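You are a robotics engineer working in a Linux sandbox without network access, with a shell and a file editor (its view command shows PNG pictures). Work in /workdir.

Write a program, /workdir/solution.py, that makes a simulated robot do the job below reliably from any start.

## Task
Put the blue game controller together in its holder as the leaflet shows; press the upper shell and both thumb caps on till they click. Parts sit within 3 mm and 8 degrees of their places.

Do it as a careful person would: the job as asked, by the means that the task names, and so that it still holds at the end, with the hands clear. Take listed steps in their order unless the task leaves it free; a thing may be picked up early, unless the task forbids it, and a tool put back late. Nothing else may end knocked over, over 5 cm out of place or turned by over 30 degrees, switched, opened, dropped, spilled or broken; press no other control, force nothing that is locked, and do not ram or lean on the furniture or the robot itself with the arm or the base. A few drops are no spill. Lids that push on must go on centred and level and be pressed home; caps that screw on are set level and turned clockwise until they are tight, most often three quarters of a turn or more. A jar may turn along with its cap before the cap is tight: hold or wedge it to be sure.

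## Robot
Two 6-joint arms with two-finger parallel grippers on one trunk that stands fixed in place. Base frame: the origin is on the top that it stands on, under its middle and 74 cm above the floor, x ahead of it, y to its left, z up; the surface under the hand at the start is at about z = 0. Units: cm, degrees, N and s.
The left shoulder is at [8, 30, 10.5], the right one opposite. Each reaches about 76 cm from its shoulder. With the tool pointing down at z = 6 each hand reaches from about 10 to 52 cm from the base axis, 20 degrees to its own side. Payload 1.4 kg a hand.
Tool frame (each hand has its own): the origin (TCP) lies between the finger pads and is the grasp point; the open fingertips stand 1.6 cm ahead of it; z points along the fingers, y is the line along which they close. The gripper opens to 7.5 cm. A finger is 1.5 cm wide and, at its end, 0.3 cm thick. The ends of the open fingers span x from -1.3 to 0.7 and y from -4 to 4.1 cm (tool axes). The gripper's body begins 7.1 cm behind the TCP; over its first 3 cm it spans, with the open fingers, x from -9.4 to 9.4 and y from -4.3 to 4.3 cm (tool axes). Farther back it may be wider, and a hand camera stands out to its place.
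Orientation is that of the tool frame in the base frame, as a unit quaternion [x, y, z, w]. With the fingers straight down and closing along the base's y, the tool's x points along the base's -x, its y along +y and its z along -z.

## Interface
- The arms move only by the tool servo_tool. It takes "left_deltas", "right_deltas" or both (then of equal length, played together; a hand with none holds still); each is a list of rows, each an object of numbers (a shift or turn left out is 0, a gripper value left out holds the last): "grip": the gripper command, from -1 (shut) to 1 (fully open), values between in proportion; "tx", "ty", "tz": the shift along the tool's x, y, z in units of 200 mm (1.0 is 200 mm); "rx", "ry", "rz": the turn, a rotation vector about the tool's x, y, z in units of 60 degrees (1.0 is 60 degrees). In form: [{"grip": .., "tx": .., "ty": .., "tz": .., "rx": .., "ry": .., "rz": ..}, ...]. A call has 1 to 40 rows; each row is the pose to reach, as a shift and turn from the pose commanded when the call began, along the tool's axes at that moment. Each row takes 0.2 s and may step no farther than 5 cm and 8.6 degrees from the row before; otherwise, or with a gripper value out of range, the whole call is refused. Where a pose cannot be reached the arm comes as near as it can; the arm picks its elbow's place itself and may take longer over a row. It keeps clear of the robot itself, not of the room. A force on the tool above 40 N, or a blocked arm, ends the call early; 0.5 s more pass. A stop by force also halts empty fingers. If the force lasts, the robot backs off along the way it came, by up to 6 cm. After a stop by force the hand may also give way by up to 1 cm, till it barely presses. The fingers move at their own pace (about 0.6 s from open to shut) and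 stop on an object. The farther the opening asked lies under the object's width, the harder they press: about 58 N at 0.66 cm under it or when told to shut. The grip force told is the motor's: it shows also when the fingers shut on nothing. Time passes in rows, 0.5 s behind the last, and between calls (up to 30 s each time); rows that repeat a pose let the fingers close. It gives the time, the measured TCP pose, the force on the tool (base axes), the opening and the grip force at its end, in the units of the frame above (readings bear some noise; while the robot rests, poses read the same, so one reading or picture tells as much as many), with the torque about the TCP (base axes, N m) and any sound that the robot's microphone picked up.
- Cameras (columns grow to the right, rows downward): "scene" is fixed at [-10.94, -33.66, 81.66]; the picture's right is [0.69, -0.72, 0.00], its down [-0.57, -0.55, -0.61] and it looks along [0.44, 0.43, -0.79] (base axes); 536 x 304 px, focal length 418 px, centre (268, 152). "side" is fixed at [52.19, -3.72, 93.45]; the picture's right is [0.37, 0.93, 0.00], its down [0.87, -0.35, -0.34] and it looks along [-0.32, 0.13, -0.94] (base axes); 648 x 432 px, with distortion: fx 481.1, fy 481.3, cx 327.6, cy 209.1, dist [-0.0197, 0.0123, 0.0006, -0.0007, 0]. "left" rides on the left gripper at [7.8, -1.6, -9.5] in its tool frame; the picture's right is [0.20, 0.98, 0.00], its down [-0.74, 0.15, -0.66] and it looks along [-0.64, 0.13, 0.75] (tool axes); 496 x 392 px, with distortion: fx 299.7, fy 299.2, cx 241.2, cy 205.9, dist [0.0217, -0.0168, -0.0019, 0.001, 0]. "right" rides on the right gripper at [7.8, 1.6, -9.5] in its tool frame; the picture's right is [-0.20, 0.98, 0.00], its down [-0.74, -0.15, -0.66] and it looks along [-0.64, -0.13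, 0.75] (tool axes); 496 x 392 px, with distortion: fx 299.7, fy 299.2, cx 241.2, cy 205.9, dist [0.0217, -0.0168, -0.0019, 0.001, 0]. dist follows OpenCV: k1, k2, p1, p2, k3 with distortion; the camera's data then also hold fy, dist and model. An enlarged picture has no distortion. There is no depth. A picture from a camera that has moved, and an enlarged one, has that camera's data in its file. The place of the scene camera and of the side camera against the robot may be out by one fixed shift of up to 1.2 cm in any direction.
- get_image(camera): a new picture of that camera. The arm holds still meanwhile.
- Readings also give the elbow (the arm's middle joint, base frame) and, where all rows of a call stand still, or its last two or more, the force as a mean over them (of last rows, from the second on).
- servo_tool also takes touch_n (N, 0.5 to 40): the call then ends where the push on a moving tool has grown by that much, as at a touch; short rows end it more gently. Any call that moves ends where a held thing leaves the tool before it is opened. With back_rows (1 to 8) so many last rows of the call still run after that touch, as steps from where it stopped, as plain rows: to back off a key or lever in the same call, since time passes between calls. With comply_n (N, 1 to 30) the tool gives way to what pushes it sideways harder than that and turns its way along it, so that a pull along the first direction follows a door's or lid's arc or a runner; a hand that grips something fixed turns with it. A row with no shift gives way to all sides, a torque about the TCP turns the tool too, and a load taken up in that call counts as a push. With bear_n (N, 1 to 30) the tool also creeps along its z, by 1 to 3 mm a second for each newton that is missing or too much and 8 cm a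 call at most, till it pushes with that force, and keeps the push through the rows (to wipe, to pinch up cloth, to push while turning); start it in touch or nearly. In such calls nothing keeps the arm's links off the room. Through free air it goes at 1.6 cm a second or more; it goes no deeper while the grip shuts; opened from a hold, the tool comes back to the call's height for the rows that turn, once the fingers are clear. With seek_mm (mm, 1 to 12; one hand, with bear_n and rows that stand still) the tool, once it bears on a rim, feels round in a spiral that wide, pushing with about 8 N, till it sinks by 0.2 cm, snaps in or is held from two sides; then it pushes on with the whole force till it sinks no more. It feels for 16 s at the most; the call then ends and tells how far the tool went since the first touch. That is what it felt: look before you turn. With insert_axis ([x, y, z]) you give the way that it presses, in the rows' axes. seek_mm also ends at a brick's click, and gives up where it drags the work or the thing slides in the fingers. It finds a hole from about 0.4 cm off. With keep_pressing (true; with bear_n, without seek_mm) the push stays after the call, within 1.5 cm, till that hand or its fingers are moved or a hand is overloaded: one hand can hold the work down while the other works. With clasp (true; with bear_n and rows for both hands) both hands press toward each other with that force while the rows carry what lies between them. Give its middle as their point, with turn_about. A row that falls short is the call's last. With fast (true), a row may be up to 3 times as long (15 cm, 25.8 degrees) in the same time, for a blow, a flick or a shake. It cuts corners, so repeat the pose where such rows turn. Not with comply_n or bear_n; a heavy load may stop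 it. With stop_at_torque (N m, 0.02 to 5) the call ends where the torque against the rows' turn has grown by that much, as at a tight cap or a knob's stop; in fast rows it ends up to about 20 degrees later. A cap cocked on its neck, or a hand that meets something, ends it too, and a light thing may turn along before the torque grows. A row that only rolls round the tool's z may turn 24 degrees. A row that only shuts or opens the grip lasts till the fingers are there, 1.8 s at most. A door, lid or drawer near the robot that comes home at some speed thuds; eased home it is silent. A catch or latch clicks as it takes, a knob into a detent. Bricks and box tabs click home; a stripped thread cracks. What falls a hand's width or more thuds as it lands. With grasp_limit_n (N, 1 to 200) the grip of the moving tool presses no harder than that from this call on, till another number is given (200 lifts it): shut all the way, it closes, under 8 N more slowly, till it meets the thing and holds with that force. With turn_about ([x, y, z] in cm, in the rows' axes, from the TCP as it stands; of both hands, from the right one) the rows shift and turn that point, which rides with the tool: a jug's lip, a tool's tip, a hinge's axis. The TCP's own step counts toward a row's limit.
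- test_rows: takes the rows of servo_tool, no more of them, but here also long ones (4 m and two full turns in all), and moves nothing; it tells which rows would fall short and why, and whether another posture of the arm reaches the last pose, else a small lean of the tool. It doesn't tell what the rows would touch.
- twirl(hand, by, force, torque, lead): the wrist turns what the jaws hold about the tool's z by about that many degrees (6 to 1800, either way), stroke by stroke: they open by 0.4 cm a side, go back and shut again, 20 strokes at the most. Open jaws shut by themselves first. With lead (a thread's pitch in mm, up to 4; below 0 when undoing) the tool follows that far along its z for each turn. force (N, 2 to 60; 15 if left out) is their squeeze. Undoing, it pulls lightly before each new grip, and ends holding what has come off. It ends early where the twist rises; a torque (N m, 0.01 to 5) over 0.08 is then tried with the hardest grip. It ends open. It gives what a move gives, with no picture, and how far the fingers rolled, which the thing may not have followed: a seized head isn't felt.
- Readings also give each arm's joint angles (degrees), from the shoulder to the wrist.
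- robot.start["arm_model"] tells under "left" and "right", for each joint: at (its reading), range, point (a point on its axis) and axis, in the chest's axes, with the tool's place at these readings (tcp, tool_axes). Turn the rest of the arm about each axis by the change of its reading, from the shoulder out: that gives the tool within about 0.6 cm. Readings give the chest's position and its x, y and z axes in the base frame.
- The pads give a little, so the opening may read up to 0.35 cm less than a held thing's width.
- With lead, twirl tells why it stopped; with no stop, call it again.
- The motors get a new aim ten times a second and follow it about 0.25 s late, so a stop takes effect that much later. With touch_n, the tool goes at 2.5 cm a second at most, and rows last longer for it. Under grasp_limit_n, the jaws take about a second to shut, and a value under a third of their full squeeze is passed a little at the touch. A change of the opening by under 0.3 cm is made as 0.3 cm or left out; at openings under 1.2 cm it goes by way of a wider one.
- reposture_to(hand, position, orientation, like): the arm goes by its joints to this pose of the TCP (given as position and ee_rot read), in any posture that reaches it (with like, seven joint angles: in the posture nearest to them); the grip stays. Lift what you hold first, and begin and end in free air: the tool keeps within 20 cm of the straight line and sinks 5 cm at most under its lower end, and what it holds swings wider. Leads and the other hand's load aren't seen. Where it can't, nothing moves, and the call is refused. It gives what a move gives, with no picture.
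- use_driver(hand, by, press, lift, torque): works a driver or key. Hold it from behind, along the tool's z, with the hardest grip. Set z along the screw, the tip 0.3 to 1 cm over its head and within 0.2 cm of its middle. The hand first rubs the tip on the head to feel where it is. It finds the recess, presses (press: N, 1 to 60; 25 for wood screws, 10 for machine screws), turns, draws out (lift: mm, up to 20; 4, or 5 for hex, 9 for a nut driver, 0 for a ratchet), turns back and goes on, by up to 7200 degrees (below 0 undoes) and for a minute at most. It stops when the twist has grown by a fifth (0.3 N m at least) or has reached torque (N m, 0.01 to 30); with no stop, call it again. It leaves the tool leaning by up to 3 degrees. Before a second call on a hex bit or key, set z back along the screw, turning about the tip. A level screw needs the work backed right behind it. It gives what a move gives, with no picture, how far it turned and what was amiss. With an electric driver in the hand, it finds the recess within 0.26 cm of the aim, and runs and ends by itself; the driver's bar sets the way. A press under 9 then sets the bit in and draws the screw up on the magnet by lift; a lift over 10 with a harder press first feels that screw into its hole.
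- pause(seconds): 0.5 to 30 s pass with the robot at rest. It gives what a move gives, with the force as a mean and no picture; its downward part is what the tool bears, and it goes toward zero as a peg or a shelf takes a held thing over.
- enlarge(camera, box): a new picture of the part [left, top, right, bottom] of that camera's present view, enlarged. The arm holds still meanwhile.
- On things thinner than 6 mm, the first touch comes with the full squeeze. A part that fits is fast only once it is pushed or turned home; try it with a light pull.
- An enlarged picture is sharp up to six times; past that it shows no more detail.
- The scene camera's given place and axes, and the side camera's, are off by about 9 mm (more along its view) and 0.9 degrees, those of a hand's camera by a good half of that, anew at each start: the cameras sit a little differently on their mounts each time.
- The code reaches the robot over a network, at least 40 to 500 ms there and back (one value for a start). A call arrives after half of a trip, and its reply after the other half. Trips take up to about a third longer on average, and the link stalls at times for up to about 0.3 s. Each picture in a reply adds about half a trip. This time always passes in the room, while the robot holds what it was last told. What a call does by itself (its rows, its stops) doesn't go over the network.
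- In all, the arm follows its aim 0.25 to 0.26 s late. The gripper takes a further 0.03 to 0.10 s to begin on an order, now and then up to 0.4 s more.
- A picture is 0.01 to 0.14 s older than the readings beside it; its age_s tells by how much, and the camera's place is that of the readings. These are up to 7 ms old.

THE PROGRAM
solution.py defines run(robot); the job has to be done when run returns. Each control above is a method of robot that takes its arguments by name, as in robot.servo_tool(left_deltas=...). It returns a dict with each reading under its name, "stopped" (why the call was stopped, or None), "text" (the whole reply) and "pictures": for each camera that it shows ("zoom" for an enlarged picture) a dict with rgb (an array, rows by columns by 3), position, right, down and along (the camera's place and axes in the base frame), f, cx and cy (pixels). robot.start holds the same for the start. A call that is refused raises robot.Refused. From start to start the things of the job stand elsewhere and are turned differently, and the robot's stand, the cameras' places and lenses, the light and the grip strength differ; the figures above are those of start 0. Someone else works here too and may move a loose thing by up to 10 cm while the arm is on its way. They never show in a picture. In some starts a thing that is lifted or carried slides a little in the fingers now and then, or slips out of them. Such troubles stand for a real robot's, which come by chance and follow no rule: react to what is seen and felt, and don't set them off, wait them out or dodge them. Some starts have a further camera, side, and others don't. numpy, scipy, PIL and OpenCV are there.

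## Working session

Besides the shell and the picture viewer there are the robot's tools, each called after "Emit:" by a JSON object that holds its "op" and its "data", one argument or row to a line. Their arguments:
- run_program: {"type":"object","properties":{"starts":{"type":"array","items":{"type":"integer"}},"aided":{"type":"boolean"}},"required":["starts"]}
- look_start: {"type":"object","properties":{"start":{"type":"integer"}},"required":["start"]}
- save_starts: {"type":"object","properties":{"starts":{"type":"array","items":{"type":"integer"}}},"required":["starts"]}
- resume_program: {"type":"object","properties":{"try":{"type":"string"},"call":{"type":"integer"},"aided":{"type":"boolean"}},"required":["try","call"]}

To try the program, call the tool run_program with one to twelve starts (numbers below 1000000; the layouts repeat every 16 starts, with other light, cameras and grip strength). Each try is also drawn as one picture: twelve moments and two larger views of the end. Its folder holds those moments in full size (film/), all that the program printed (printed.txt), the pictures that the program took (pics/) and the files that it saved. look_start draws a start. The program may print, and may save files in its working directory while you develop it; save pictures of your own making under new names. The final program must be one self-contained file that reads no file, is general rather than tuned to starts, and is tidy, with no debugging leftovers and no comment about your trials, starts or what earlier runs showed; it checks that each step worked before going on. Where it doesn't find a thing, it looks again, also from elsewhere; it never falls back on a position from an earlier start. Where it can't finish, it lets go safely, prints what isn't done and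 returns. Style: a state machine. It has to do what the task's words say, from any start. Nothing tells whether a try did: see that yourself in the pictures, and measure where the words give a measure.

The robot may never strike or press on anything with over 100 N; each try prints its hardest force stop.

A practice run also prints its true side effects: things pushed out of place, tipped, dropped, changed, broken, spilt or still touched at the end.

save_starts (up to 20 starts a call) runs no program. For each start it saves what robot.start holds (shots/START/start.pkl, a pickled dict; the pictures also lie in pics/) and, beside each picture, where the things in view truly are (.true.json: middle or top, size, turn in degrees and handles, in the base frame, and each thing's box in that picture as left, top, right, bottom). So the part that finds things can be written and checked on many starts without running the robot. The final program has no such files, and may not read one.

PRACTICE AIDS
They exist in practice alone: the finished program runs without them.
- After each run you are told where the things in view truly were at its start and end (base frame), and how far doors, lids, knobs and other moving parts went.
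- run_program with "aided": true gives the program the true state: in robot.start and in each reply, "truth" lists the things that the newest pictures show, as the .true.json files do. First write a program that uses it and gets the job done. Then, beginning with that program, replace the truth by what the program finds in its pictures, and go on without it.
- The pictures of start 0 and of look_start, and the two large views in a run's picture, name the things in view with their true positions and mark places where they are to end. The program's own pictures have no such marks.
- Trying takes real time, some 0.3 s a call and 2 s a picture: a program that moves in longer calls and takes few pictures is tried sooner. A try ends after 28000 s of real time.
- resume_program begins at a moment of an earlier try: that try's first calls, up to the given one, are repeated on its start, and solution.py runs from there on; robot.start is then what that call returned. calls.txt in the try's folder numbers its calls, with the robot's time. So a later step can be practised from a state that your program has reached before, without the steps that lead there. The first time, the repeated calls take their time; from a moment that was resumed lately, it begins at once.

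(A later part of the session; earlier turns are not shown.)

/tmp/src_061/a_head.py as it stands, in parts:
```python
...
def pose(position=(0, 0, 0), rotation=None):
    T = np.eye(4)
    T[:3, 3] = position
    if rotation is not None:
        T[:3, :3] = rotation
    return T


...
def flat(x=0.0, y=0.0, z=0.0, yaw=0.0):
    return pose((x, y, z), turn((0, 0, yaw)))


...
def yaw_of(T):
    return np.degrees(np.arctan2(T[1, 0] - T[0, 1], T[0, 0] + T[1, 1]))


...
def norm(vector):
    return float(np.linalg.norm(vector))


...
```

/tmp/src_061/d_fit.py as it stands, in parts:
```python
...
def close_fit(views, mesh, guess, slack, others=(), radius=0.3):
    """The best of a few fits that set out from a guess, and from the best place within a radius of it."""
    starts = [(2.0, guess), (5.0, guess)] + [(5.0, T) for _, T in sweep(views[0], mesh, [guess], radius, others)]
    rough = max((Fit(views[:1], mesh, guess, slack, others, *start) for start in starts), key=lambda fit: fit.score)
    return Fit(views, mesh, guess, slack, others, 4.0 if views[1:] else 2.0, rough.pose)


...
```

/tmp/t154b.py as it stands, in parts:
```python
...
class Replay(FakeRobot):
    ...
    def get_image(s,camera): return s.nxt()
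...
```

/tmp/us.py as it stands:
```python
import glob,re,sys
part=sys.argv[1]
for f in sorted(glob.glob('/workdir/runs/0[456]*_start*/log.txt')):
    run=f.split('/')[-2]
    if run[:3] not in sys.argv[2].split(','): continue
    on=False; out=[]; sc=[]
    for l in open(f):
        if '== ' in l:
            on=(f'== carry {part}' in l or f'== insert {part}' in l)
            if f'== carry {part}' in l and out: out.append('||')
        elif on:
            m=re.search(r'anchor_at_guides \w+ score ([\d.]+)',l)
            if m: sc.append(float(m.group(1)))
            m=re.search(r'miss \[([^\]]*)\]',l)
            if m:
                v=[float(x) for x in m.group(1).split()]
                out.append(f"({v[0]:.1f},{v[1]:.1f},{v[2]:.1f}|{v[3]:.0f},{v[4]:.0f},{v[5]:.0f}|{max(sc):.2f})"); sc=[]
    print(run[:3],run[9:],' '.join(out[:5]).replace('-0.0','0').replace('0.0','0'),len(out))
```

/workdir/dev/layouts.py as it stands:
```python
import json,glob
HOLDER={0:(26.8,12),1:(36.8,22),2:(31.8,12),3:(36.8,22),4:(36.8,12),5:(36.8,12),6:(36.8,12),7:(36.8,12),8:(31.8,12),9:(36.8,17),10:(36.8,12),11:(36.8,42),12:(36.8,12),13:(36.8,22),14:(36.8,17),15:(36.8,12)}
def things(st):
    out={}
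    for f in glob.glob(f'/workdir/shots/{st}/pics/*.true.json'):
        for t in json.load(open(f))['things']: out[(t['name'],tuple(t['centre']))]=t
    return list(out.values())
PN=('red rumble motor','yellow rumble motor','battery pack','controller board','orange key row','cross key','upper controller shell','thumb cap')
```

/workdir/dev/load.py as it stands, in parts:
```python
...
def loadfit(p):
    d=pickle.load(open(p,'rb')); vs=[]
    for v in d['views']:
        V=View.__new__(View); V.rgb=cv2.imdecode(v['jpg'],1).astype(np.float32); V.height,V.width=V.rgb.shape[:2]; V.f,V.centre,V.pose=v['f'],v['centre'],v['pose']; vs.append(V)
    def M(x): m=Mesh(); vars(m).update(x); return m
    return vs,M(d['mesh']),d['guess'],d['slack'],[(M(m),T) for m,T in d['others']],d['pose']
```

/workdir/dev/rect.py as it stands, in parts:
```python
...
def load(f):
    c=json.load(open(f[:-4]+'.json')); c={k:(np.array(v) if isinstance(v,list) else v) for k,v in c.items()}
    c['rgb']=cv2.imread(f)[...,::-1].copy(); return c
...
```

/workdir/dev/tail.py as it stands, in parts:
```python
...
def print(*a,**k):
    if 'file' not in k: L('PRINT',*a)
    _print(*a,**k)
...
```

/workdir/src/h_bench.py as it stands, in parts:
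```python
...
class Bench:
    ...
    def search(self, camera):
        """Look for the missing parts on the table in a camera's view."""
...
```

```bash
cd /workdir; ls runs/063_start156/f | grep -E "^(209|210|212)"; sed -n 1,282p src/d_fit.py
```

```text
209_anchor_at_guides_assembly_0.49.jpg
209_anchor_at_guides_assembly_0.49.pkl
210_anchor_at_guides_assembly_0.74.jpg
210_anchor_at_guides_assembly_0.74.pkl
212_anchor_at_guides_assembly_0.62.jpg
212_anchor_at_guides_assembly_0.62.pkl
# ---------------------------------------------------------------- fitting meshes to pictures

# Log colour to (brightness, red-green, yellow-blue); brightness counts less, for shadows.
OPPONENT = np.array([[0.25, 0.25, 0.25], [0.9, -0.9, 0.0], [0.5, 0.5, -1.0]], np.float32)


def opponent(rgb):
    return np.log(np.asarray(rgb, np.float32) + 12) @ OPPONENT.T


class View:
    """A picture without distortion, and the pose of its camera."""

    def __init__(self, picture, camera_pose=None):
        self.rgb = np.asarray(picture["rgb"], np.float32)
        self.height, self.width = self.rgb.shape[:2]
        self.f = float(picture["f"])
        self.centre = np.array([picture["cx"], picture["cy"]], float) - 0.5
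        if picture.get("dist") is not None:
            K = np.array([[self.f, 0, self.centre[0]], [0, self.f, self.centre[1]], [0, 0, 1]])
            lens = K.copy()
            lens[1, 1] = picture.get("fy", self.f)
            maps = cv2.initUndistortRectifyMap(lens, np.asarray(picture["dist"], float), None, K,
                                               (self.width, self.height), cv2.CV_32FC1)
            self.rgb = cv2.remap(self.rgb, *maps, cv2.INTER_LINEAR, borderMode=cv2.BORDER_REPLICATE)
        if camera_pose is None:
            axes = np.c_[picture["right"], picture["down"], picture["along"]]
            camera_pose = pose(picture["position"], Rotation.from_matrix(axes).as_matrix())
        self.pose = camera_pose

    def project(self, points):
        """Pixels and depths of points."""
        local = apply(inv(self.pose), points)
        depth = local[..., 2]
        return self.centre + self.f * local[..., :2] / np.maximum(depth, 0.5)[..., None], depth

    def on_plane(self, pixels, height=0.0):
        rays = np.c_[(np.atleast_2d(pixels) - self.centre) / self.f, np.ones(len(np.atleast_2d(pixels)))]
        rays = rays @ self.pose[:3, :3].T
        reach = (height - self.pose[2, 3]) / np.minimum(rays[:, 2], -1e-3)
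        return self.pose[:3, 3] + rays * reach[:, None]

    def holds(self, pixels, margin=0.0):
        return ((pixels > margin) & (pixels < np.array([self.width, self.height]) - 1 - margin)).all(-1)

    def box(self, point, size):
        """The part of the picture that shows `size` cm around a point, enlarged six times at most."""
        pixel, depth = self.project(point)
        whole = np.array([self.width, self.height], float)
        half = whole / 2 * np.clip(self.f * size / max(depth, 1.0) / whole.min(), 1 / 6, 1)
        middle = np.clip(pixel, half, whole - half)
        return np.clip(np.r_[middle - half, middle + half], 0, np.tile(whole, 2)).tolist()

    def sample(self, pixels):
        pixels = np.asarray(pixels, np.float32)
        return cv2.remap(self.rgb, pixels[..., 0], pixels[..., 1], cv2.INTER_LINEAR,
                         borderMode=cv2.BORDER_REPLICATE)


class Render:
    """Tells which face of some placed meshes a view shows at a pixel."""

    def __init__(self, view, placed):
        corners = np.vstack([apply(T, mesh.points)[mesh.faces] for mesh, T in placed])
        colours = np.vstack([mesh.colours for mesh, _ in placed])
        kinds = np.concatenate([mesh.kinds for mesh, _ in placed])
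        normals = np.cross(corners[:, 1] - corners[:, 0], corners[:, 2] - corners[:, 0])
        normals /= np.linalg.norm(normals, axis=1)[:, None] + 1e-12
        pixels, depth = view.project(corners)
        corner = np.concatenate([pixels, np.ones(pixels.shape[:2] + (1,))], -1)
        keep = ((depth > 0.5).all(1) & (np.linalg.det(corner) < -0.02) & (pixels.max(1) > 0).all(1)
                & (pixels.min(1) < (view.width, view.height)).all(1))
        self.low, self.high = pixels[keep].min(1), pixels[keep].max(1)
        self.weights = np.linalg.inv(corner[keep])
        self.planes = np.vstack([np.einsum("fij,fj->fi", self.weights, 1 / depth[keep]), np.zeros(3)])
        shade = 0.62 + 0.38 * np.maximum(normals[keep, 2:], 0)
        self.colours = np.vstack([colours[keep] * shade, TABLE])
        self.kinds = kinds[keep]

    def faces_at(self, pixels):
        """Index of the nearest face at each pixel (-1 is the table), and the colour that it has there."""
        x, y = pixels[:, :1].astype(np.float32), pixels[:, 1:].astype(np.float32)
        point, face = np.nonzero((x >= self.low[:, 0]) & (x <= self.high[:, 0])
                                 & (y >= self.low[:, 1]) & (y <= self.high[:, 1]))
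        where = np.c_[pixels[point], np.ones(len(point))]
        inside = (np.einsum("ni,nij->nj", where, self.weights[face]) > -1e-6).all(1)
        in_hole = np.bincount(point[inside & (self.kinds[face] == MOUTH)], minlength=len(pixels)) > 1
        inside &= ~in_hole[point] | (self.kinds[face] == SOLID)
        order = np.argsort((where[inside] * self.planes[face[inside]]).sum(1))
        found = np.full(len(pixels), -1)
        found[point[inside][order]] = face[inside][order]
        return found, self.colours[found] * np.where(in_hole, 0.45, 1.0)[:, None]

    def nearness(self, faces, pixels):
        return (np.c_[pixels, np.ones(len(pixels))] * self.planes[faces]).sum(1)


class Edges:
    """Points on the edges that a placed mesh should show in a view, with their colour steps."""

    def __init__(self, view, mesh, T, others=(), spacing=4.0):
        self.view = view
        ends, depth = view.project(apply(T, mesh.points)[mesh.lines])
        along = ends[:, 1] - ends[:, 0]
        length = np.linalg.norm(along, axis=1) * (depth > 0.5).all(1)
        spacing = max(spacing, np.minimum(length, 500).sum() / 5000)
        total = np.cumsum(np.minimum(length, 2000))
        marks = np.arange(spacing / 2, total[-1], spacing)
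        line = np.searchsorted(total, marks)
        share = 1 - (total[line] - marks) / np.minimum(length[line], 2000)
        start, end = mesh.points[mesh.lines[line].T]
        points = start + share[:, None] * (end - start)
        pixels, depth = view.project(apply(T, points))
        normals = np.c_[along[line, 1], -along[line, 0]] / length[line, None]

        render = Render(view, [(mesh, T), *others])
        (front, ahead), (back, behind) = (render.faces_at(pixels + side * normals) for side in (1.5, -1.5))
        nearest = np.maximum(render.nearness(front, pixels), render.nearness(back, pixels))
        steps = opponent(ahead) - opponent(behind)
        size = np.linalg.norm(steps, axis=1)
        keep = view.holds(pixels, 3) & (np.abs(nearest * depth - 1) * depth < 0.02) & (size > 0.1)
        self.points, self.pixels, self.normals = points[keep], pixels[keep], normals[keep]
        self.size, self.trust = size[keep], np.ones((keep.sum(), 3), np.float32)
        self.trust[np.linalg.norm(steps[keep, 1:], axis=1) > 0.12, 0] = 0.5
        steps = steps[keep] * self.trust
        self.steps = steps / np.linalg.norm(steps, axis=1)[:, None]

    def __len__(self):
        return len(self.points)

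    def strength(self, slope, step):
        """0..1: how sharp some edges are, and how well their colour steps agree with the expected
        ones.  Both are indexed by point first.  Shadows may turn a step round, so each counts a little."""
        extra = (slice(None),) + (None,) * (step.ndim - 2)
        step = step * self.trust[extra]
        agreement = (step * self.steps[extra]).sum(-1) / np.sqrt((step ** 2).sum(-1) + 1e-9)
        slope = (slope ** 2).sum(-1)
        return slope / (slope + (0.012 + 0.03 * self.size[extra]) ** 2) * (0.3 + 0.7 * np.maximum(agreement, 0))

    def search(self, reach):
        """Find the likeliest edges across each point: their offsets in pixels and strengths."""
        offsets = np.arange(-int(reach) - 4, int(reach) + 4.5, 0.5)
        across = self.pixels[:, None] + offsets[:, None] * self.normals[:, None]
        tangent = self.normals[:, None, ::-1] * (1, -1)
        colour = sum(self.view.sample(across + k * tangent) for k in (-1.5, 0, 1.5)) / 3
        slope = 2 * ndimage.gaussian_filter1d(colour, 1.6, axis=1, order=1)
        step = ndimage.gaussian_filter1d(opponent(colour), 3.2, axis=1, order=1)
        strength = self.strength((slope / (colour + 12)) @ OPPONENT.T, step)
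        steepness = np.linalg.norm(slope, axis=2)
        before, here, after = steepness[:, :-2], steepness[:, 1:-1], steepness[:, 2:]
        peaks = strength[:, 1:-1] * ((here > before) & (here >= after))
        exact = offsets[1:-1] + 0.25 * (after - before) / np.maximum(2 * here - before - after, 1e-6)
        best = np.argsort(-peaks, axis=1)[:, :4]
        self.offsets = np.take_along_axis(exact, best, 1)
        self.strengths = np.take_along_axis(peaks, best, 1)

    def match(self, T, spread):
        """Distance of each point, placed by T, to its likeliest edge, and the belief in it."""
        pixels, _ = self.view.project(apply(T, self.points))
        gaps = self.offsets - ((pixels - self.pixels) * self.normals).sum(1)[:, None]
        belief = self.strengths * np.exp(-0.5 * (gaps / spread) ** 2)
        best = belief.argmax(1)[:, None]
        return np.take_along_axis(gaps, best, 1)[:, 0], np.take_along_axis(belief, best, 1)[:, 0]

    def jacobian(self, T):
        """Pixels that each point moves across its edge for each unit of a step of T."""
        world = apply(T, self.points)
        pixels, depth = self.view.project(world)
        local = np.c_[self.view.f * self.normals, -((pixels - self.view.centre) * self.normals).sum(1)]
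        shift = (local / depth[:, None]) @ self.view.pose[:3, :3].T
        return np.c_[shift, np.radians(np.cross(world - T[:3, 3], shift))]


class Fit:
    """The pose at which a mesh best explains the edges in some views.

    `slack` holds the standard deviations of the guess along the base's axes and about its own.
    `score` is the share of the expected edges that were found, `likeness` the same with more weight
    on the bold ones, and `doubt` holds the deviations that remain.
    """

    def __init__(self, views, mesh, guess, slack, others=(), reach=8.0, start=None):
        axes = block_diag(np.eye(3), guess[:3, :3])
        prior = axes @ np.diag(1 / np.asarray(slack, float) ** 2) @ axes.T
        self.pose = guess if start is None else start
        self.score, self.likeness, self.count, self.doubt = 0.0, 0.0, 0, np.asarray(slack, float)
        for spreads in ((reach, reach, reach / 1.5, reach / 2), (reach / 2, reach / 3, 2, 1.5), (1.5, 1, 1)):
            edges = [e for e in (Edges(v, mesh, self.pose, others) for v in views) if len(e) > 5]
            if not edges:
                return
            for e in edges:
                e.search(1.5 * spreads[0])
            for spread in spreads:
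                gap, belief = np.hstack([e.match(self.pose, spread) for e in edges])
                J = np.vstack([e.jacobian(self.pose) for e in edges])
                weighted = J.T * belief / (1.3 * spread) ** 2
                information = weighted @ J + prior
                pull = weighted @ gap + prior @ step_between(self.pose, guess)
                self.pose = nudged(self.pose, np.linalg.solve(information, pull))
        belief = np.concatenate([e.match(self.pose, 1.2)[1] for e in edges])
        self.score, self.count = float(belief.mean()), len(belief)
        self.likeness = (self.score + np.average(belief, weights=np.concatenate([e.size for e in edges]) ** 2)) / 2
        self.doubt = np.sqrt(np.diag(np.linalg.inv(information)))


def sweep(view, mesh, guesses, radius, others=(), keep=1):
    """Slide the edges of each guessed pose over the picture, by up to `radius` cm.

    Gives the best (score, pose) pairs; the poses keep their heights.
    """
    depth = view.project(guesses[0][:3, 3])[1]
    cell = max(1.0, view.f / depth * np.ptp(mesh.points[:, :2], axis=0).max() / 70, view.f / depth * radius / 28)
    colours = opponent(cv2.GaussianBlur(view.rgb, (0, 0), 0.7 * cell))
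    rows, columns = int(view.height / cell) + 1, int(view.width / cell) + 1
    shrink = np.float32([[cell, 0, 0], [0, cell, 0]])
    colours = cv2.warpAffine(colours, shrink, (columns, rows), flags=cv2.INTER_LINEAR | cv2.WARP_INVERSE_MAP)
    span = int(radius * view.f / depth / cell) + 1
    slopes = [np.pad(g, ((span + 1,) * 2, (span + 1,) * 2, (0, 0))) for g in np.gradient(colours, axis=(1, 0))]
    windows = [np.lib.stride_tricks.sliding_window_view(g, (2 * span + 1,) * 2, (0, 1)) for g in slopes]
    results = []
    for guess in guesses:
        edges = Edges(view, mesh, guess, others, spacing=max(2.5, 2 * cell))
        if len(edges) < 8:
            continue
        x, y = np.round(edges.pixels / cell).astype(int).T + 1
        normals = edges.normals.astype(np.float32)[:, :, None, None, None]
        gradient = np.moveaxis(windows[0][y, x] * normals[:, 0] + windows[1][y, x] * normals[:, 1], 1, -1)
        scores = edges.strength(0.6 * gradient, gradient).mean(0)
        row, column = np.unravel_index(scores.argmax(), scores.shape)
        middle = apply(guess, edges.points.mean(0))
        shifted = view.project(middle)[0] + cell * np.array([column - span, row - span])
        shift = view.on_plane(shifted, middle[2])[0] - middle
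        results.append((float(scores.max()), pose(shift) @ guess))
    return sorted(results, key=lambda r: -r[0])[:keep]


def close_fit(views, mesh, guess, slack, others=(), radius=0.3):
    """The best of a few fits that set out from a guess, and from the best place within a radius of it."""
    starts = [(2.0, guess), (5.0, guess)] + [(5.0, T) for _, T in sweep(views[0], mesh, [guess], radius, others)]
    rough = max((Fit(views[:1], mesh, guess, slack, others, *start) for start in starts), key=lambda fit: fit.score)
    return Fit(views, mesh, guess, slack, others, 4.0 if views[1:] else 2.0, rough.pose)


def best_fit(view, mesh, guesses, radius, slack, others=(), tries=3):
    """The best fit from the likeliest of some guesses, each slid by up to a radius."""
    starts = [T for _, T in sweep(view, mesh, guesses, radius, others, tries)] or guesses[:1]
    return likest(close_fit([view], mesh, T, slack, others) for T in starts)


def likest(fits):
    return max(fits, key=lambda fit: fit.likeness)


def novelty(view, mesh, T, others):
    """How much better the colours within a placed mesh's outline agree with it than with the other meshes alone."""
    corners = view.project(apply(T, mesh.points))[0]
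    pixels = np.stack(np.meshgrid(*np.linspace(corners.min(0), corners.max(0), 24).T), -1).reshape(-1, 2)
    pixels = pixels[view.holds(pixels) & (Render(view, [(mesh, T)]).faces_at(pixels)[0] >= 0)]
    if len(pixels) < 5:
        return 0.0
    seen = opponent(view.sample(pixels[None])[0])
    misses = [seen - opponent(Render(view, placed).faces_at(pixels)[1]) for placed in (others, [(mesh, T), *others])]
    without, present = np.minimum(np.linalg.norm(np.array(misses) * (0.5, 1, 1), axis=-1), 0.8).mean(1)
    return without - present


def backdrop(view, mesh, T):
    """A placed mesh that looks the same in a view, but lies so far off that it hides nothing."""
    eye = view.pose[:3, 3]
    return mesh, pose(-eye, 2 * np.eye(3)) @ T


def reckoned(seen, eye, expected, slack, doubt):
    """The shift along the line of sight that best squares a point that was seen with its expected place.

    Only its size tells how far off a thing is, which leaves some `doubt`.  `slack` is that of the expected place.
    """
    sight = (seen - eye) / norm(seen - eye)
    weights = sight / np.square(slack)
    return pose(sight * (weights @ (expected - seen)) / (weights @ sight + 1 / doubt ** 2))
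```

```bash
cd /workdir; cat > solution.py <<'E'
def run(robot):
    robot.servo_tool(left_deltas=[{"tz": -0.1}, {"tz": -0.2}])
    robot.reposture_to(hand="left", position=[39.4, 29.7, 12], orientation=[0, 1, 0, 0])
E
cat > /tmp/lock.py <<'E'
exec(open('/workdir/dev/load.py').read())
import re
part=sys.argv[1]; stage=sys.argv[2]
for f in sorted(glob.glob('/workdir/runs/0[56]*_start*/log.txt')):
    run=f.split('/')[-2]
    if run[:3] not in sys.argv[3].split(','): continue
    on=False; ids=[]
    for l in open(f):
        if '== ' in l: on=f'== {stage} {part}' in l and not ids
        elif on:
            m=re.search(r'#(\d+) anchor_at_guides \w+ score ([\d.]+)',l)
            if m: ids.append((float(m.group(2)),m.group(1)))
            if 'miss' in l: on=False
    if not ids: continue
    p=glob.glob(f[:-7]+f'f/{int(max(ids)[1]):03d}_*.pkl')[0]
    vs,mesh,guess,slack,others,T=loadfit(p)
    out=[]
    for dx,dy in ((0,-1.6),(0,-1.1),(0,-0.6),(0,0.6),(0,1.1),(0,1.6),(1,0),(-1,0)):
        g=pose((dx,dy,0))@flat(*T[:2,3],guess[2,3],yaw_of(guess))
        fit=close_fit(vs,mesh,g,slack,others)
        e=norm((fit.pose-T)[:2,3])
        out.append(f"{fit.score:.2f}/{e:.1f}" if e>0.25 else '   .    ')
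    print(run,max(ids)[0],' '.join(out),flush=True)
E
timeout 500 python3 /tmp/lock.py "upper shell" carry 056,063
```

```text
056_start128 0.74 0.48/1.9 0.51/1.1    .        .        .     0.45/0.5    .        .    
056_start129 0.73 0.41/1.0    .        .        .        .     0.33/1.5    .        .    
056_start130 0.74 0.51/1.2 0.49/1.2 0.57/0.6    .     0.56/0.3 0.45/0.6    .        .    
056_start131 0.73 0.50/1.1 0.51/0.7    .        .        .        .        .        .    
056_start132 0.7 0.49/0.8 0.48/0.8    .        .        .     0.43/0.4    .        .    
056_start133 0.73 0.52/1.1    .        .        .        .     0.50/0.3    .        .    
056_start134 0.77 0.55/1.0 0.55/1.1 0.58/0.7    .        .        .        .        .    
056_start135 0.71 0.47/2.0    .        .        .        .     0.43/0.5    .        .    
056_start136 0.76 0.47/1.7 0.54/0.6    .        .        .     0.42/0.6    .        .    
056_start137 0.72 0.49/1.3 0.53/0.6 0.54/0.6    .     0.40/0.5 0.41/0.6    .        .    
056_start138 0.72 0.50/1.6 0.54/0.8    .        .        .     0.42/0.8    .        .    
056_start139 0.66 0.48/1.3    .        .        .     0.51/1.1 0.51/1.1    .        .    
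063_start154 0.7 0.49/0.9    .        .        .        .     0.35/1.5    .        .    
063_start156 0.74 0.49/0.8 0.50/0.5 0.49/0.8    .        .     0.42/0.5    .        .    
063_start159 0.7 0.44/1.1 0.47/0.3    .        .        .        .        .        .    
```

Emit:
{"op": "resume_program", "data": {
  "try": "061_start159",
  "call": 526
}}

```text
start 159: the program ran to its end; ended at 550 s after 2 calls; force stops 0; side effects: none; picture: runs/067_start159/film.png
truly, at the start (base frame, cm): red rumble motor middle [25.1, 12.7, 1.2], turned 132.0 degrees; yellow rumble motor middle [25.4, 1.3, 1.2], turned -96.0 degrees; battery pack middle [58.7, 39.5, 0.6], turned 100.0 degrees; controller board middle [37.7, 33.9, 1.1], turned 164.0 degrees; cross key middle [18.6, -11.1, 0.9], turned -39.0 degrees; orange key row middle [15.0, 2.5, 0.9], turned -106.0 degrees; upper controller shell middle [40.0, -10.1, 1.0], turned -90.0 degrees; thumb cap middle [20.3, 5.7, 0.9], turned -108.0 degrees; thumb cap middle [51.2, -12.6, 0.9], turned 27.0 degrees; small board rest middle [46.5, 31.0, 0.7], turned -90.0 degrees; key switch middle [32.8, -30.5, 0.8], turned -90.0 degrees; keypad board middle [47.0, -35.0, 2.4], turned -90.0 degrees; key switch middle [33.2, -25.5, 0.8], turned -90.0 degrees; key switch middle [33.2, -35.5, 0.8], turned -90.0 degrees; long board rest middle [47.0, -35.0, 0.7], turned -90.0 degrees; key switch middle [27.4, -30.5, 0.8], turned -90.0 degrees
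truly, at the end (base frame, cm): controller board middle [38.6, 12.0, 3.2], turned -90.0 degrees; cross key middle [37.7, 12.0, 3.2], turned 90.0 degrees; orange key row middle [40.0, 12.0, 3.2], turned -90.0 degrees; upper controller shell middle [36.8, 12.0, 2.8], turned -90.0 degrees; thumb cap middle [20.3, 5.7, 0.9], turned -108.0 degrees; thumb cap middle [51.2, -12.6, 0.9], turned 27.0 degrees; keypad board middle [47.0, -35.0, 2.4], turned -90.0 degrees; small board rest middle [46.5, 31.0, 0.7], turned -90.0 degrees; key switch middle [32.8, -30.5, 0.8], turned -90.0 degrees; key switch middle [33.2, -25.5, 0.8], turned -90.0 degrees; long board rest middle [47.0, -35.0, 0.7], turned -90.0 degrees; key switch middle [33.2, -35.5, 0.8], turned -90.0 degrees; key switch middle [27.4, -30.5, 0.8], turned -90.0 degrees; key switch middle [27.0, -25.5, 0.8], turned -90.0 degrees; key switch middle [27.0, -35.5, 0.8], turned -90.0 degrees; lower controller shell middle [36.8, 12.0, 1.7], turned -90.0 degrees
```

```bash
cd /workdir; cat > solution.py <<'E'
def run(robot):
    robot.servo_tool(left_deltas=[{"tz": -0.1}, {"tz": -0.2}])
    for p in ([37, 12, 12], [33, 12, 12], [37, 8, 11], [39.4, 29.7, 12]):
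        robot.reposture_to(hand="left", position=p, orientation=[0, 1, 0, 0])
        for c in ("left", "scene", "right"):
            r = robot.get_image(camera=c)
            t = r["truth"]
            t = t["things"] if isinstance(t, dict) and "things" in t else t
            print(p, c, [(x["name"][:6], x["centre"], x.get("tilt")) for x in t if "motor" in x["name"]])
E
timeout 280 python3 /tmp/lock.py "upper shell" insert 056,063 > /tmp/l1.txt & (timeout 140 python3 /tmp/lock.py "board" carry 056;  timeout 140 python3 /tmp/lock.py "left thumb cap" carry 056) > /tmp/l2.txt; wait; cat /tmp/l1.txt; echo; cat /tmp/l2.txt
```

```text
056_start128 0.68 0.50/1.1 0.50/1.1 0.49/1.0    .        .     0.52/0.9    .        .    
056_start129 0.67 0.46/1.1 0.43/1.1 0.41/0.7    .        .     0.44/1.1    .        .    
056_start130 0.72 0.47/1.2 0.45/1.2 0.47/1.1    .     0.61/1.2 0.64/1.1    .        .    
056_start131 0.68 0.50/1.2 0.49/1.2 0.49/1.2    .     0.61/1.1 0.53/0.8    .        .    
056_start132 0.63 0.44/1.2 0.44/1.2    .        .        .     0.49/1.1    .        .    
056_start133 0.68 0.52/1.1 0.51/1.1 0.52/0.7    .     0.61/1.2 0.62/1.2    .        .    
056_start134 0.67 0.52/1.2 0.52/1.2    .        .        .     0.50/0.7    .        .    
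056_start135 0.63 0.49/1.1 0.48/1.1 0.49/1.1    .     0.56/1.1 0.50/0.9    .        .    
056_start136 0.68 0.45/1.2 0.44/1.2 0.42/0.5    .     0.57/1.1 0.57/1.1    .        .    
056_start137 0.67 0.47/1.2 0.45/1.2 0.44/1.2    .     0.55/1.1 0.55/1.1    .     0.45/0.7
056_start138 0.64 0.44/1.1 0.44/1.1 0.41/1.1    .     0.53/1.1 0.53/1.1    .        .    
056_start139 0.71 0.63/1.1 0.65/1.1    .     0.49/0.3 0.49/1.2 0.48/1.2 0.43/0.4    .    
063_start154 0.63 0.46/1.1 0.45/1.1 0.45/1.1    .        .     0.42/0.8    .        .    
063_start156 0.62 0.42/1.2 0.42/1.2 0.40/0.9    .     0.57/1.1 0.56/1.1 0.32/0.3    .    
063_start159 0.66 0.46/1.2 0.46/1.2 0.46/1.2    .        .     0.49/1.1    .     0.45/0.5

056_start128 0.66 0.26/1.5 0.29/0.4    .        .     0.36/0.7 0.28/1.6 0.35/0.6 0.33/0.9
056_start129 0.69 0.28/1.5    .        .        .     0.36/0.7 0.28/1.6 0.37/0.6 0.33/0.8
056_start130 0.71 0.26/0.8 0.36/0.4    .        .     0.34/0.7 0.25/1.5 0.32/0.6 0.32/0.5
056_start131 0.72 0.26/1.1 0.36/0.5    .        .     0.36/0.7 0.23/1.3 0.39/0.8 0.33/0.8
056_start132 0.55 0.28/1.2    .        .        .     0.36/0.5 0.32/0.8 0.28/0.6 0.30/0.9
056_start133 0.7 0.30/1.1 0.38/0.6    .        .     0.37/0.7 0.32/1.0 0.38/0.9 0.39/0.5
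056_start134 0.68 0.30/1.1 0.37/0.5    .        .     0.40/0.6 0.30/0.9 0.36/0.8    .    
056_start135 0.74 0.29/1.1 0.37/0.6    .        .     0.38/0.6 0.34/0.9 0.40/0.5 0.35/0.9
056_start136 0.57 0.22/0.9 0.28/0.4    .        .     0.29/0.7 0.18/1.2 0.32/0.5    .    
056_start137 0.72 0.31/1.0 0.37/0.6    .        .     0.36/0.7 0.32/0.8 0.39/0.5 0.40/0.5
056_start138 0.75 0.32/1.0 0.40/0.4    .        .     0.35/0.6 0.31/1.5 0.40/0.6 0.37/0.7
056_start139 0.68 0.31/1.0 0.36/0.6    .        .     0.35/0.6 0.32/0.9 0.40/0.3 0.32/0.9
056_start128 0.63 0.37/0.4    .        .        .        .     0.20/0.9    .        .    
056_start129 0.61 0.28/1.0    .        .        .     0.42/0.4 0.21/1.2    .     0.14/0.7
056_start130 0.64 0.30/0.6    .        .        .        .     0.24/0.6    .        .    
056_start131 0.67 0.28/1.0 0.31/0.6    .        .     0.29/0.7 0.23/1.0    .        .    
056_start132 0.68    .        .        .        .        .     0.29/0.5    .        .    
056_start133 0.61 0.31/0.9    .        .        .        .     0.20/0.9    .        .    
056_start134 0.6 0.32/0.8    .        .        .        .     0.24/0.9    .        .    
056_start135 0.76 0.20/1.1    .        .        .        .     0.24/0.8    .        .    
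056_start136 0.65 0.21/1.0    .        .        .        .     0.20/0.9    .        .    
056_start137 0.63 0.25/0.9    .        .        .     0.33/0.3 0.21/0.9    .        .    
056_start138 0.72 0.37/0.7    .        .        .        .     0.20/1.1    .        .    
056_start139 0.66 0.34/0.5    .        .        .        .     0.31/0.5    .        .    
```

Emit:
{"op": "resume_program", "data": {
  "try": "061_start159",
  "call": 526,
  "aided": true
}}

```text
start 159: the program ran to its end; ended at 556 s after 17 calls; force stops 0; side effects: none; picture: runs/068_start159/film.png
truly, at the start (base frame, cm): red rumble motor middle [25.1, 12.7, 1.2], turned 132.0 degrees; yellow rumble motor middle [25.4, 1.3, 1.2], turned -96.0 degrees; battery pack middle [58.7, 39.5, 0.6], turned 100.0 degrees; controller board middle [37.7, 33.9, 1.1], turned 164.0 degrees; cross key middle [18.6, -11.1, 0.9], turned -39.0 degrees; orange key row middle [15.0, 2.5, 0.9], turned -106.0 degrees; upper controller shell middle [40.0, -10.1, 1.0], turned -90.0 degrees; thumb cap middle [20.3, 5.7, 0.9], turned -108.0 degrees; thumb cap middle [51.2, -12.6, 0.9], turned 27.0 degrees; small board rest middle [46.5, 31.0, 0.7], turned -90.0 degrees; key switch middle [32.8, -30.5, 0.8], turned -90.0 degrees; keypad board middle [47.0, -35.0, 2.4], turned -90.0 degrees; key switch middle [33.2, -25.5, 0.8], turned -90.0 degrees; key switch middle [33.2, -35.5, 0.8], turned -90.0 degrees; long board rest middle [47.0, -35.0, 0.7], turned -90.0 degrees; key switch middle [27.4, -30.5, 0.8], turned -90.0 degrees
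truly, at the end (base frame, cm): controller board middle [38.6, 12.0, 3.2], turned -90.0 degrees; cross key middle [37.7, 12.0, 3.2], turned 90.0 degrees; orange key row middle [40.0, 12.0, 3.2], turned -90.0 degrees; upper controller shell middle [36.8, 12.0, 2.8], turned -90.0 degrees; thumb cap middle [20.3, 5.7, 0.9], turned -108.0 degrees; thumb cap middle [51.2, -12.6, 0.9], turned 27.0 degrees; keypad board middle [47.0, -35.0, 2.4], turned -90.0 degrees; small board rest middle [46.5, 31.0, 0.7], turned -90.0 degrees; key switch middle [32.8, -30.5, 0.8], turned -90.0 degrees; key switch middle [33.2, -25.5, 0.8], turned -90.0 degrees; long board rest middle [47.0, -35.0, 0.7], turned -90.0 degrees; key switch middle [33.2, -35.5, 0.8], turned -90.0 degrees; key switch middle [27.4, -30.5, 0.8], turned -90.0 degrees; key switch middle [27.0, -25.5, 0.8], turned -90.0 degrees; key switch middle [27.0, -35.5, 0.8], turned -90.0 degrees; lower controller shell middle [36.8, 12.0, 1.7], turned -90.0 degrees
[37, 12, 12] left []
[37, 12, 12] scene []
[37, 12, 12] right []
[33, 12, 12] left []
[33, 12, 12] scene []
[33, 12, 12] right []
[37, 8, 11] left []
[37, 8, 11] scene []
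[37, 8, 11] right []
[39.4, 29.7, 12] left []
[39.4, 29.7, 12] scene []
[39.4, 29.7, 12] right []
```

```bash
cd /workdir; echo 'def run(robot):
    pass' > solution.py
```

```text
(no output)
```

Emit:
{"op": "resume_program", "data": {
  "try": "061_start159",
  "call": 704
}}

```text
start 159: the program ran to its end; ended at 752 s after 0 calls; force stops 0; side effects: none; picture: runs/069_start159/film.png
truly, at the start (base frame, cm): red rumble motor middle [25.1, 12.7, 1.2], turned 132.0 degrees; yellow rumble motor middle [25.4, 1.3, 1.2], turned -96.0 degrees; battery pack middle [58.7, 39.5, 0.6], turned 100.0 degrees; controller board middle [37.7, 33.9, 1.1], turned 164.0 degrees; cross key middle [18.6, -11.1, 0.9], turned -39.0 degrees; orange key row middle [15.0, 2.5, 0.9], turned -106.0 degrees; upper controller shell middle [40.0, -10.1, 1.0], turned -90.0 degrees; thumb cap middle [20.3, 5.7, 0.9], turned -108.0 degrees; thumb cap middle [51.2, -12.6, 0.9], turned 27.0 degrees; small board rest middle [46.5, 31.0, 0.7], turned -90.0 degrees; key switch middle [32.8, -30.5, 0.8], turned -90.0 degrees; keypad board middle [47.0, -35.0, 2.4], turned -90.0 degrees; key switch middle [33.2, -25.5, 0.8], turned -90.0 degrees; key switch middle [33.2, -35.5, 0.8], turned -90.0 degrees; long board rest middle [47.0, -35.0, 0.7], turned -90.0 degrees; key switch middle [27.4, -30.5, 0.8], turned -90.0 degrees
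truly, at the end (base frame, cm): controller board middle [38.5, 12.0, 3.2], turned -91.0 degrees; cross key middle [37.7, 12.0, 3.2], turned 89.0 degrees; orange key row middle [39.9, 12.0, 3.2], turned -91.0 degrees; upper controller shell middle [36.7, 12.0, 2.8], turned -90.0 degrees; thumb cap middle [38.5, 17.0, 4.3], turned -79.0 degrees; thumb cap middle [38.4, 7.0, 4.3], turned 146.0 degrees; small board rest middle [46.5, 31.0, 0.7], turned -90.0 degrees; keypad board middle [47.0, -35.0, 2.4], turned -90.0 degrees; key switch middle [32.8, -30.5, 0.8], turned -90.0 degrees; key switch middle [33.2, -25.5, 0.8], turned -90.0 degrees; long board rest middle [47.0, -35.0, 0.7], turned -90.0 degrees; key switch middle [33.2, -35.5, 0.8], turned -90.0 degrees; key switch middle [27.4, -30.5, 0.8], turned -90.0 degrees; key switch middle [27.0, -25.5, 0.8], turned -90.0 degrees; key switch middle [27.0, -35.5, 0.8], turned -90.0 degrees; lower controller shell middle [36.7, 12.0, 1.7], turned -90.0 degrees
```

```bash
cd /workdir; python3 - <<'E'
import cv2,numpy as np,glob,os,json
ims=[]
D='/workdir/runs/061_start159/pics/'
for f in sorted(glob.glob(D+'*.png')):
    n=int(os.path.basename(f)[:3])
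    if 702<=n<=720:
        im=cv2.imread(f); im=cv2.resize((255*(im/255)**0.7).astype('u1'),(396,313)); cv2.putText(im,os.path.basename(f),(2,12),0,0.45,(0,0,255),1); ims.append(im)
        if 'left' in f: j=json.load(open(f[:-4]+'.json')); print(n,np.round(np.array(j['position'])+12.4*np.array(j['along']),2),j['along'])
ims=ims[0::2]+ims[1::2]
cols=5; ims+=[ims[0]*0]*(-len(ims)%cols)
cv2.imwrite('/tmp/m.png',np.vstack([np.hstack(ims[i:i+cols]) for i in range(0,len(ims),cols)]))
E
python3 /tmp/us.py "right thumb cap" 048,052,056,063 | awk '{print $1,$2,$NF}' | tr '\n' ';'; echo; python3 /tmp/us.py "left thumb cap" 048,052,056,063 | awk '{print $1,$2,$NF}' | tr '\n' ';'
```

```text
702 [38.42  6.12  7.25] [0.6666, 0.0865, -0.7404]
706 [38.57  6.1   6.68] [0.674, 0.0811, -0.7343]
710 [38.6   6.06  6.68] [0.6712, 0.0809, -0.7368]
714 [38.59  6.12  6.67] [0.6721, 0.0786, -0.7362]
719 [38.53  6.28  6.18] [0.6694, 0.0814, -0.7384]
048 100 5;048 101 5;048 102 7;048 103 11;048 104 5;048 105 6;048 106 6;048 107 4;048 108 8;048 109 5;048 110 7;048 111 10;052 112 6;052 113 4;052 114 6;052 115 6;052 116 5;052 117 7;052 119 6;052 122 4;052 124 6;052 125 6;052 126 6;052 127 4;056 128 6;056 129 4;056 130 6;056 131 5;056 132 9;056 133 6;056 134 5;056 135 5;056 136 6;056 137 4;056 138 6;056 139 9;063 154 9;063 156 10;063 159 7;
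048 100 5;048 101 4;048 102 7;048 103 5;048 104 5;048 105 4;048 106 8;048 107 6;048 108 6;048 109 5;048 110 7;048 111 6;052 112 4;052 113 6;052 114 8;052 115 6;052 116 6;052 117 6;052 119 7;052 122 7;052 124 5;052 125 4;052 126 6;052 127 4;056 128 7;056 129 10;056 130 5;056 131 7;056 132 6;056 133 6;056 134 4;056 135 9;056 136 4;056 137 6;056 138 6;056 139 5;063 154 8;063 156 6;063 159 5;
```

View /tmp/m.png

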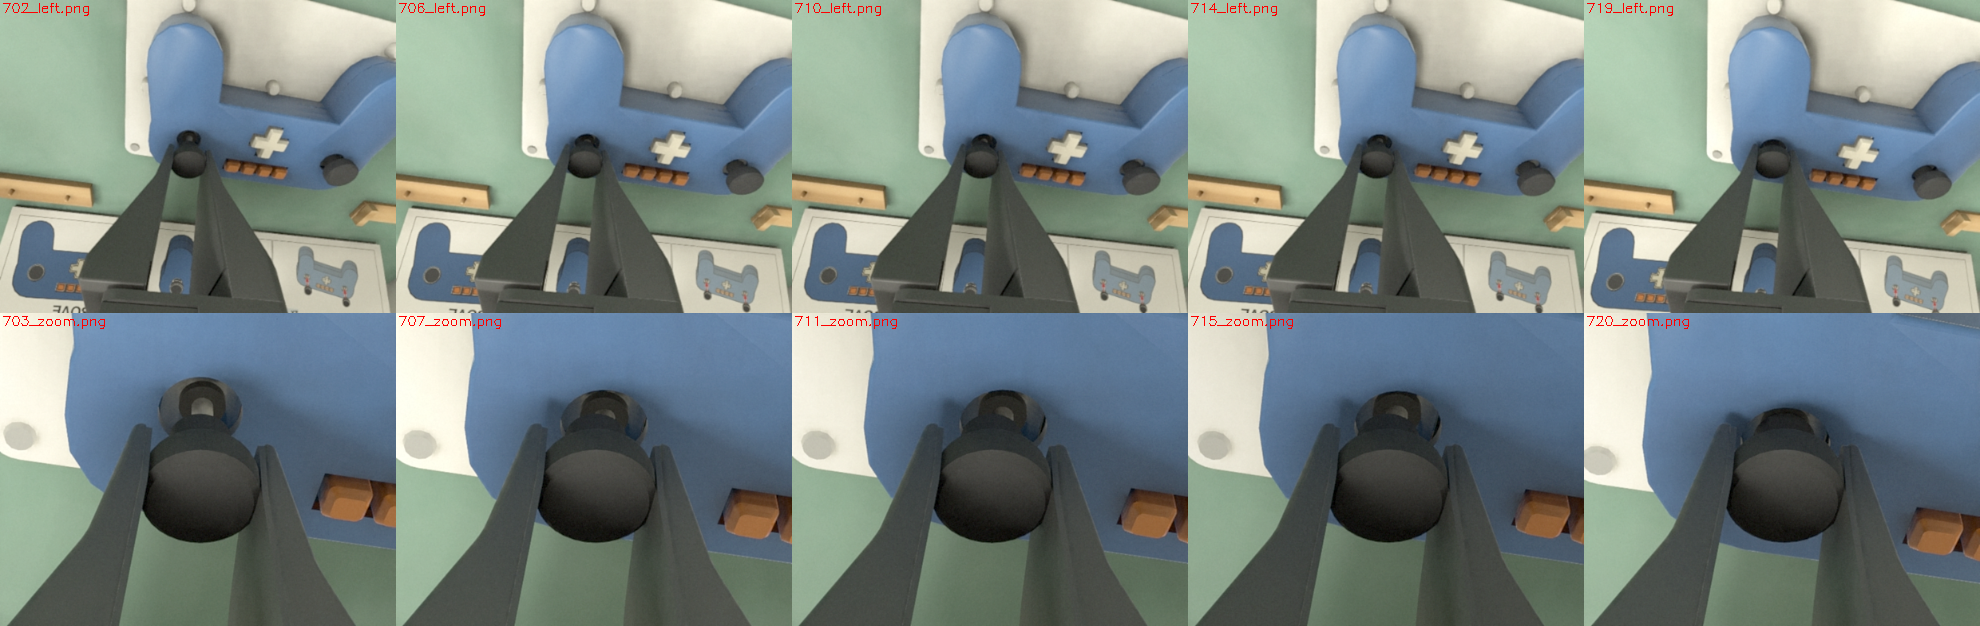

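```bash
cd /workdir; cat > solution.py <<'E'
def run(robot):
    robot.servo_tool(left_deltas=[{"tz": -0.02}, {"tz": -0.05}, {"tz": -0.1}, {"tz": -0.15}, {"tz": -0.2}])
    for c in ("left", "scene", "right"):
        t = robot.get_image(camera=c)["truth"]
        t = t["things"] if isinstance(t, dict) and "things" in t else t
        print(c, [(x["name"][:6], x["centre"], x.get("tilt")) for x in t if "motor" in x["name"]])
E
```

```text
(no output)
```

Emit:
{"op": "resume_program", "data": {
  "try": "061_start159",
  "call": 494,
  "aided": true
}}

```text
start 159: the program ran to its end; ended at 507 s after 4 calls; force stops 0; side effects: gp upper is still touched; picture: runs/070_start159/film.png
truly, at the start (base frame, cm): red rumble motor middle [25.1, 12.7, 1.2], turned 132.0 degrees; yellow rumble motor middle [25.4, 1.3, 1.2], turned -96.0 degrees; battery pack middle [58.7, 39.5, 0.6], turned 100.0 degrees; controller board middle [37.7, 33.9, 1.1], turned 164.0 degrees; cross key middle [18.6, -11.1, 0.9], turned -39.0 degrees; orange key row middle [15.0, 2.5, 0.9], turned -106.0 degrees; upper controller shell middle [40.0, -10.1, 1.0], turned -90.0 degrees; thumb cap middle [20.3, 5.7, 0.9], turned -108.0 degrees; thumb cap middle [51.2, -12.6, 0.9], turned 27.0 degrees; small board rest middle [46.5, 31.0, 0.7], turned -90.0 degrees; key switch middle [32.8, -30.5, 0.8], turned -90.0 degrees; keypad board middle [47.0, -35.0, 2.4], turned -90.0 degrees; key switch middle [33.2, -25.5, 0.8], turned -90.0 degrees; key switch middle [33.2, -35.5, 0.8], turned -90.0 degrees; long board rest middle [47.0, -35.0, 0.7], turned -90.0 degrees; key switch middle [27.4, -30.5, 0.8], turned -90.0 degrees
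truly, at the end (base frame, cm): red rumble motor middle [34.3, 17.9, 2.1], turned 153.0 degrees; yellow rumble motor middle [34.5, 5.8, 2.2], turned -119.0 degrees; controller board middle [38.6, 12.0, 3.2], turned -90.0 degrees; cross key middle [37.7, 12.0, 3.2], turned 90.0 degrees; orange key row middle [40.0, 12.0, 3.2], turned -90.0 degrees; upper controller shell middle [36.7, 12.1, 5.9], turned -90.0 degrees; thumb cap middle [20.3, 5.7, 0.9], turned -108.0 degrees; thumb cap middle [51.2, -12.6, 0.9], turned 27.0 degrees; lower controller shell middle [36.8, 12.0, 1.7], turned -90.0 degrees; keypad board middle [47.0, -35.0, 2.4], turned -90.0 degrees; key switch middle [32.8, -30.5, 0.8], turned -90.0 degrees; key switch middle [33.2, -25.5, 0.8], turned -90.0 degrees; long board rest middle [47.0, -35.0, 0.7], turned -90.0 degrees; key switch middle [33.2, -35.5, 0.8], turned -90.0 degrees; key switch middle [27.4, -30.5, 0.8], turned -90.0 degrees; key switch middle [27.0, -25.5, 0.8], turned -90.0 degrees
left []
scene [('red ru', [34.3, 17.9, 2.1], 0), ('yellow', [34.5, 5.8, 2.2], 65)]
right [('red ru', [34.3, 17.9, 2.1], 0), ('yellow', [34.5, 5.8, 2.2], 65)]
```

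Emit:
{"op": "resume_program", "data": {
  "try": "061_start159",
  "call": 484,
  "aided": true
}}

```text
start 159: the program ran to its end; ended at 496 s after 4 calls; force stops 0; side effects: gp upper is still touched; picture: runs/071_start159/film.png
truly, at the start (base frame, cm): red rumble motor middle [25.1, 12.7, 1.2], turned 132.0 degrees; yellow rumble motor middle [25.4, 1.3, 1.2], turned -96.0 degrees; battery pack middle [58.7, 39.5, 0.6], turned 100.0 degrees; controller board middle [37.7, 33.9, 1.1], turned 164.0 degrees; cross key middle [18.6, -11.1, 0.9], turned -39.0 degrees; orange key row middle [15.0, 2.5, 0.9], turned -106.0 degrees; upper controller shell middle [40.0, -10.1, 1.0], turned -90.0 degrees; thumb cap middle [20.3, 5.7, 0.9], turned -108.0 degrees; thumb cap middle [51.2, -12.6, 0.9], turned 27.0 degrees; small board rest middle [46.5, 31.0, 0.7], turned -90.0 degrees; key switch middle [32.8, -30.5, 0.8], turned -90.0 degrees; keypad board middle [47.0, -35.0, 2.4], turned -90.0 degrees; key switch middle [33.2, -25.5, 0.8], turned -90.0 degrees; key switch middle [33.2, -35.5, 0.8], turned -90.0 degrees; long board rest middle [47.0, -35.0, 0.7], turned -90.0 degrees; key switch middle [27.4, -30.5, 0.8], turned -90.0 degrees
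truly, at the end (base frame, cm): red rumble motor middle [34.4, 17.9, 2.1], turned 147.0 degrees; yellow rumble motor middle [34.2, 6.1, 2.1], turned -66.0 degrees; controller board middle [38.6, 12.0, 3.2], turned -90.0 degrees; orange key row middle [40.1, 12.0, 3.2], turned -90.0 degrees; upper controller shell middle [36.8, 12.2, 7.1], turned -90.0 degrees; thumb cap middle [20.3, 5.7, 0.9], turned -108.0 degrees; thumb cap middle [51.2, -12.6, 0.9], turned 27.0 degrees; lower controller shell middle [36.8, 12.0, 1.7], turned -90.0 degrees; keypad board middle [47.0, -35.0, 2.4], turned -90.0 degrees; key switch middle [32.8, -30.5, 0.8], turned -90.0 degrees; key switch middle [33.2, -25.5, 0.8], turned -90.0 degrees; long board rest middle [47.0, -35.0, 0.7], turned -90.0 degrees; key switch middle [33.2, -35.5, 0.8], turned -90.0 degrees; key switch middle [27.4, -30.5, 0.8], turned -90.0 degrees; key switch middle [27.0, -25.5, 0.8], turned -90.0 degrees; key switch middle [27.0, -35.5, 0.8], turned -90.0 degrees
left []
scene [('red ru', [34.4, 17.9, 2.1], 0), ('yellow', [34.2, 6.1, 2.1], 0)]
right [('red ru', [34.4, 17.9, 2.1], 0), ('yellow', [34.2, 6.1, 2.1], 0)]
```

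```bash
cd /workdir; sed -n 476,496p runs/061_start159/calls.txt | tr '\n' ';'; python3 - <<'E'
import cv2,numpy as np,glob,os,json
ims=[]
D='/workdir/runs/061_start159/pics/'
for f in sorted(glob.glob(D+'*_left.png')):
    n=int(os.path.basename(f)[:3])
    if 521<=n<=540:
        im=cv2.imread(f); im=cv2.resize((255*(im/255)**0.7).astype('u1'),(620,490)); cv2.putText(im,os.path.basename(f),(2,12),0,0.45,(0,0,255),1); ims.append(im)
        if 'left' in f: j=json.load(open(f[:-4]+'.json')); print(n,np.round(np.array(j['position'])+12.4*np.array(j['along']),2),j['along'],j['right'])
cols=3; ims+=[ims[0]*0]*(-len(ims)%cols)
cv2.imwrite('/tmp/m.png',np.vstack([np.hstack(ims[i:i+cols]) for i in range(0,len(ims),cols)]))
E
```

```text
476 484.7 s servo_tool;477 484.9 s get_image;478 485.1 s enlarge;479 488.6 s servo_tool;480 489.5 s servo_tool;481 489.6 s get_image;482 489.9 s enlarge;483 493.0 s servo_tool;484 493.1 s get_image;485 493.4 s enlarge;486 496.3 s servo_tool;487 496.5 s get_image;488 496.7 s enlarge;489 499.9 s servo_tool;490 500.0 s get_image;491 500.2 s enlarge;492 503.3 s servo_tool;493 504.8 s servo_tool;494 504.9 s get_image;495 505.2 s enlarge;496 508.4 s servo_tool;521 [38.2  10.68  9.29] [0.1518, -0.703, -0.6948] [0.9794, 0.2019, 0.0097]
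525 [38.43 11.16  5.55] [0.1665, -0.7036, -0.6908] [0.9773, 0.211, 0.0206]
528 [38.33 11.15  5.11] [0.1455, -0.6942, -0.7049] [0.9792, 0.2027, 0.0024]
531 [38.46 11.06  5.06] [0.1484, -0.6977, -0.7008] [0.9793, 0.2027, 0.0057]
534 [38.36 11.02  5.31] [0.1505, -0.6953, -0.7028] [0.9778, 0.2094, 0.0023]
538 [38.29 10.97  4.57] [0.1465, -0.6966, -0.7024] [0.9789, 0.2045, 0.0012]
```

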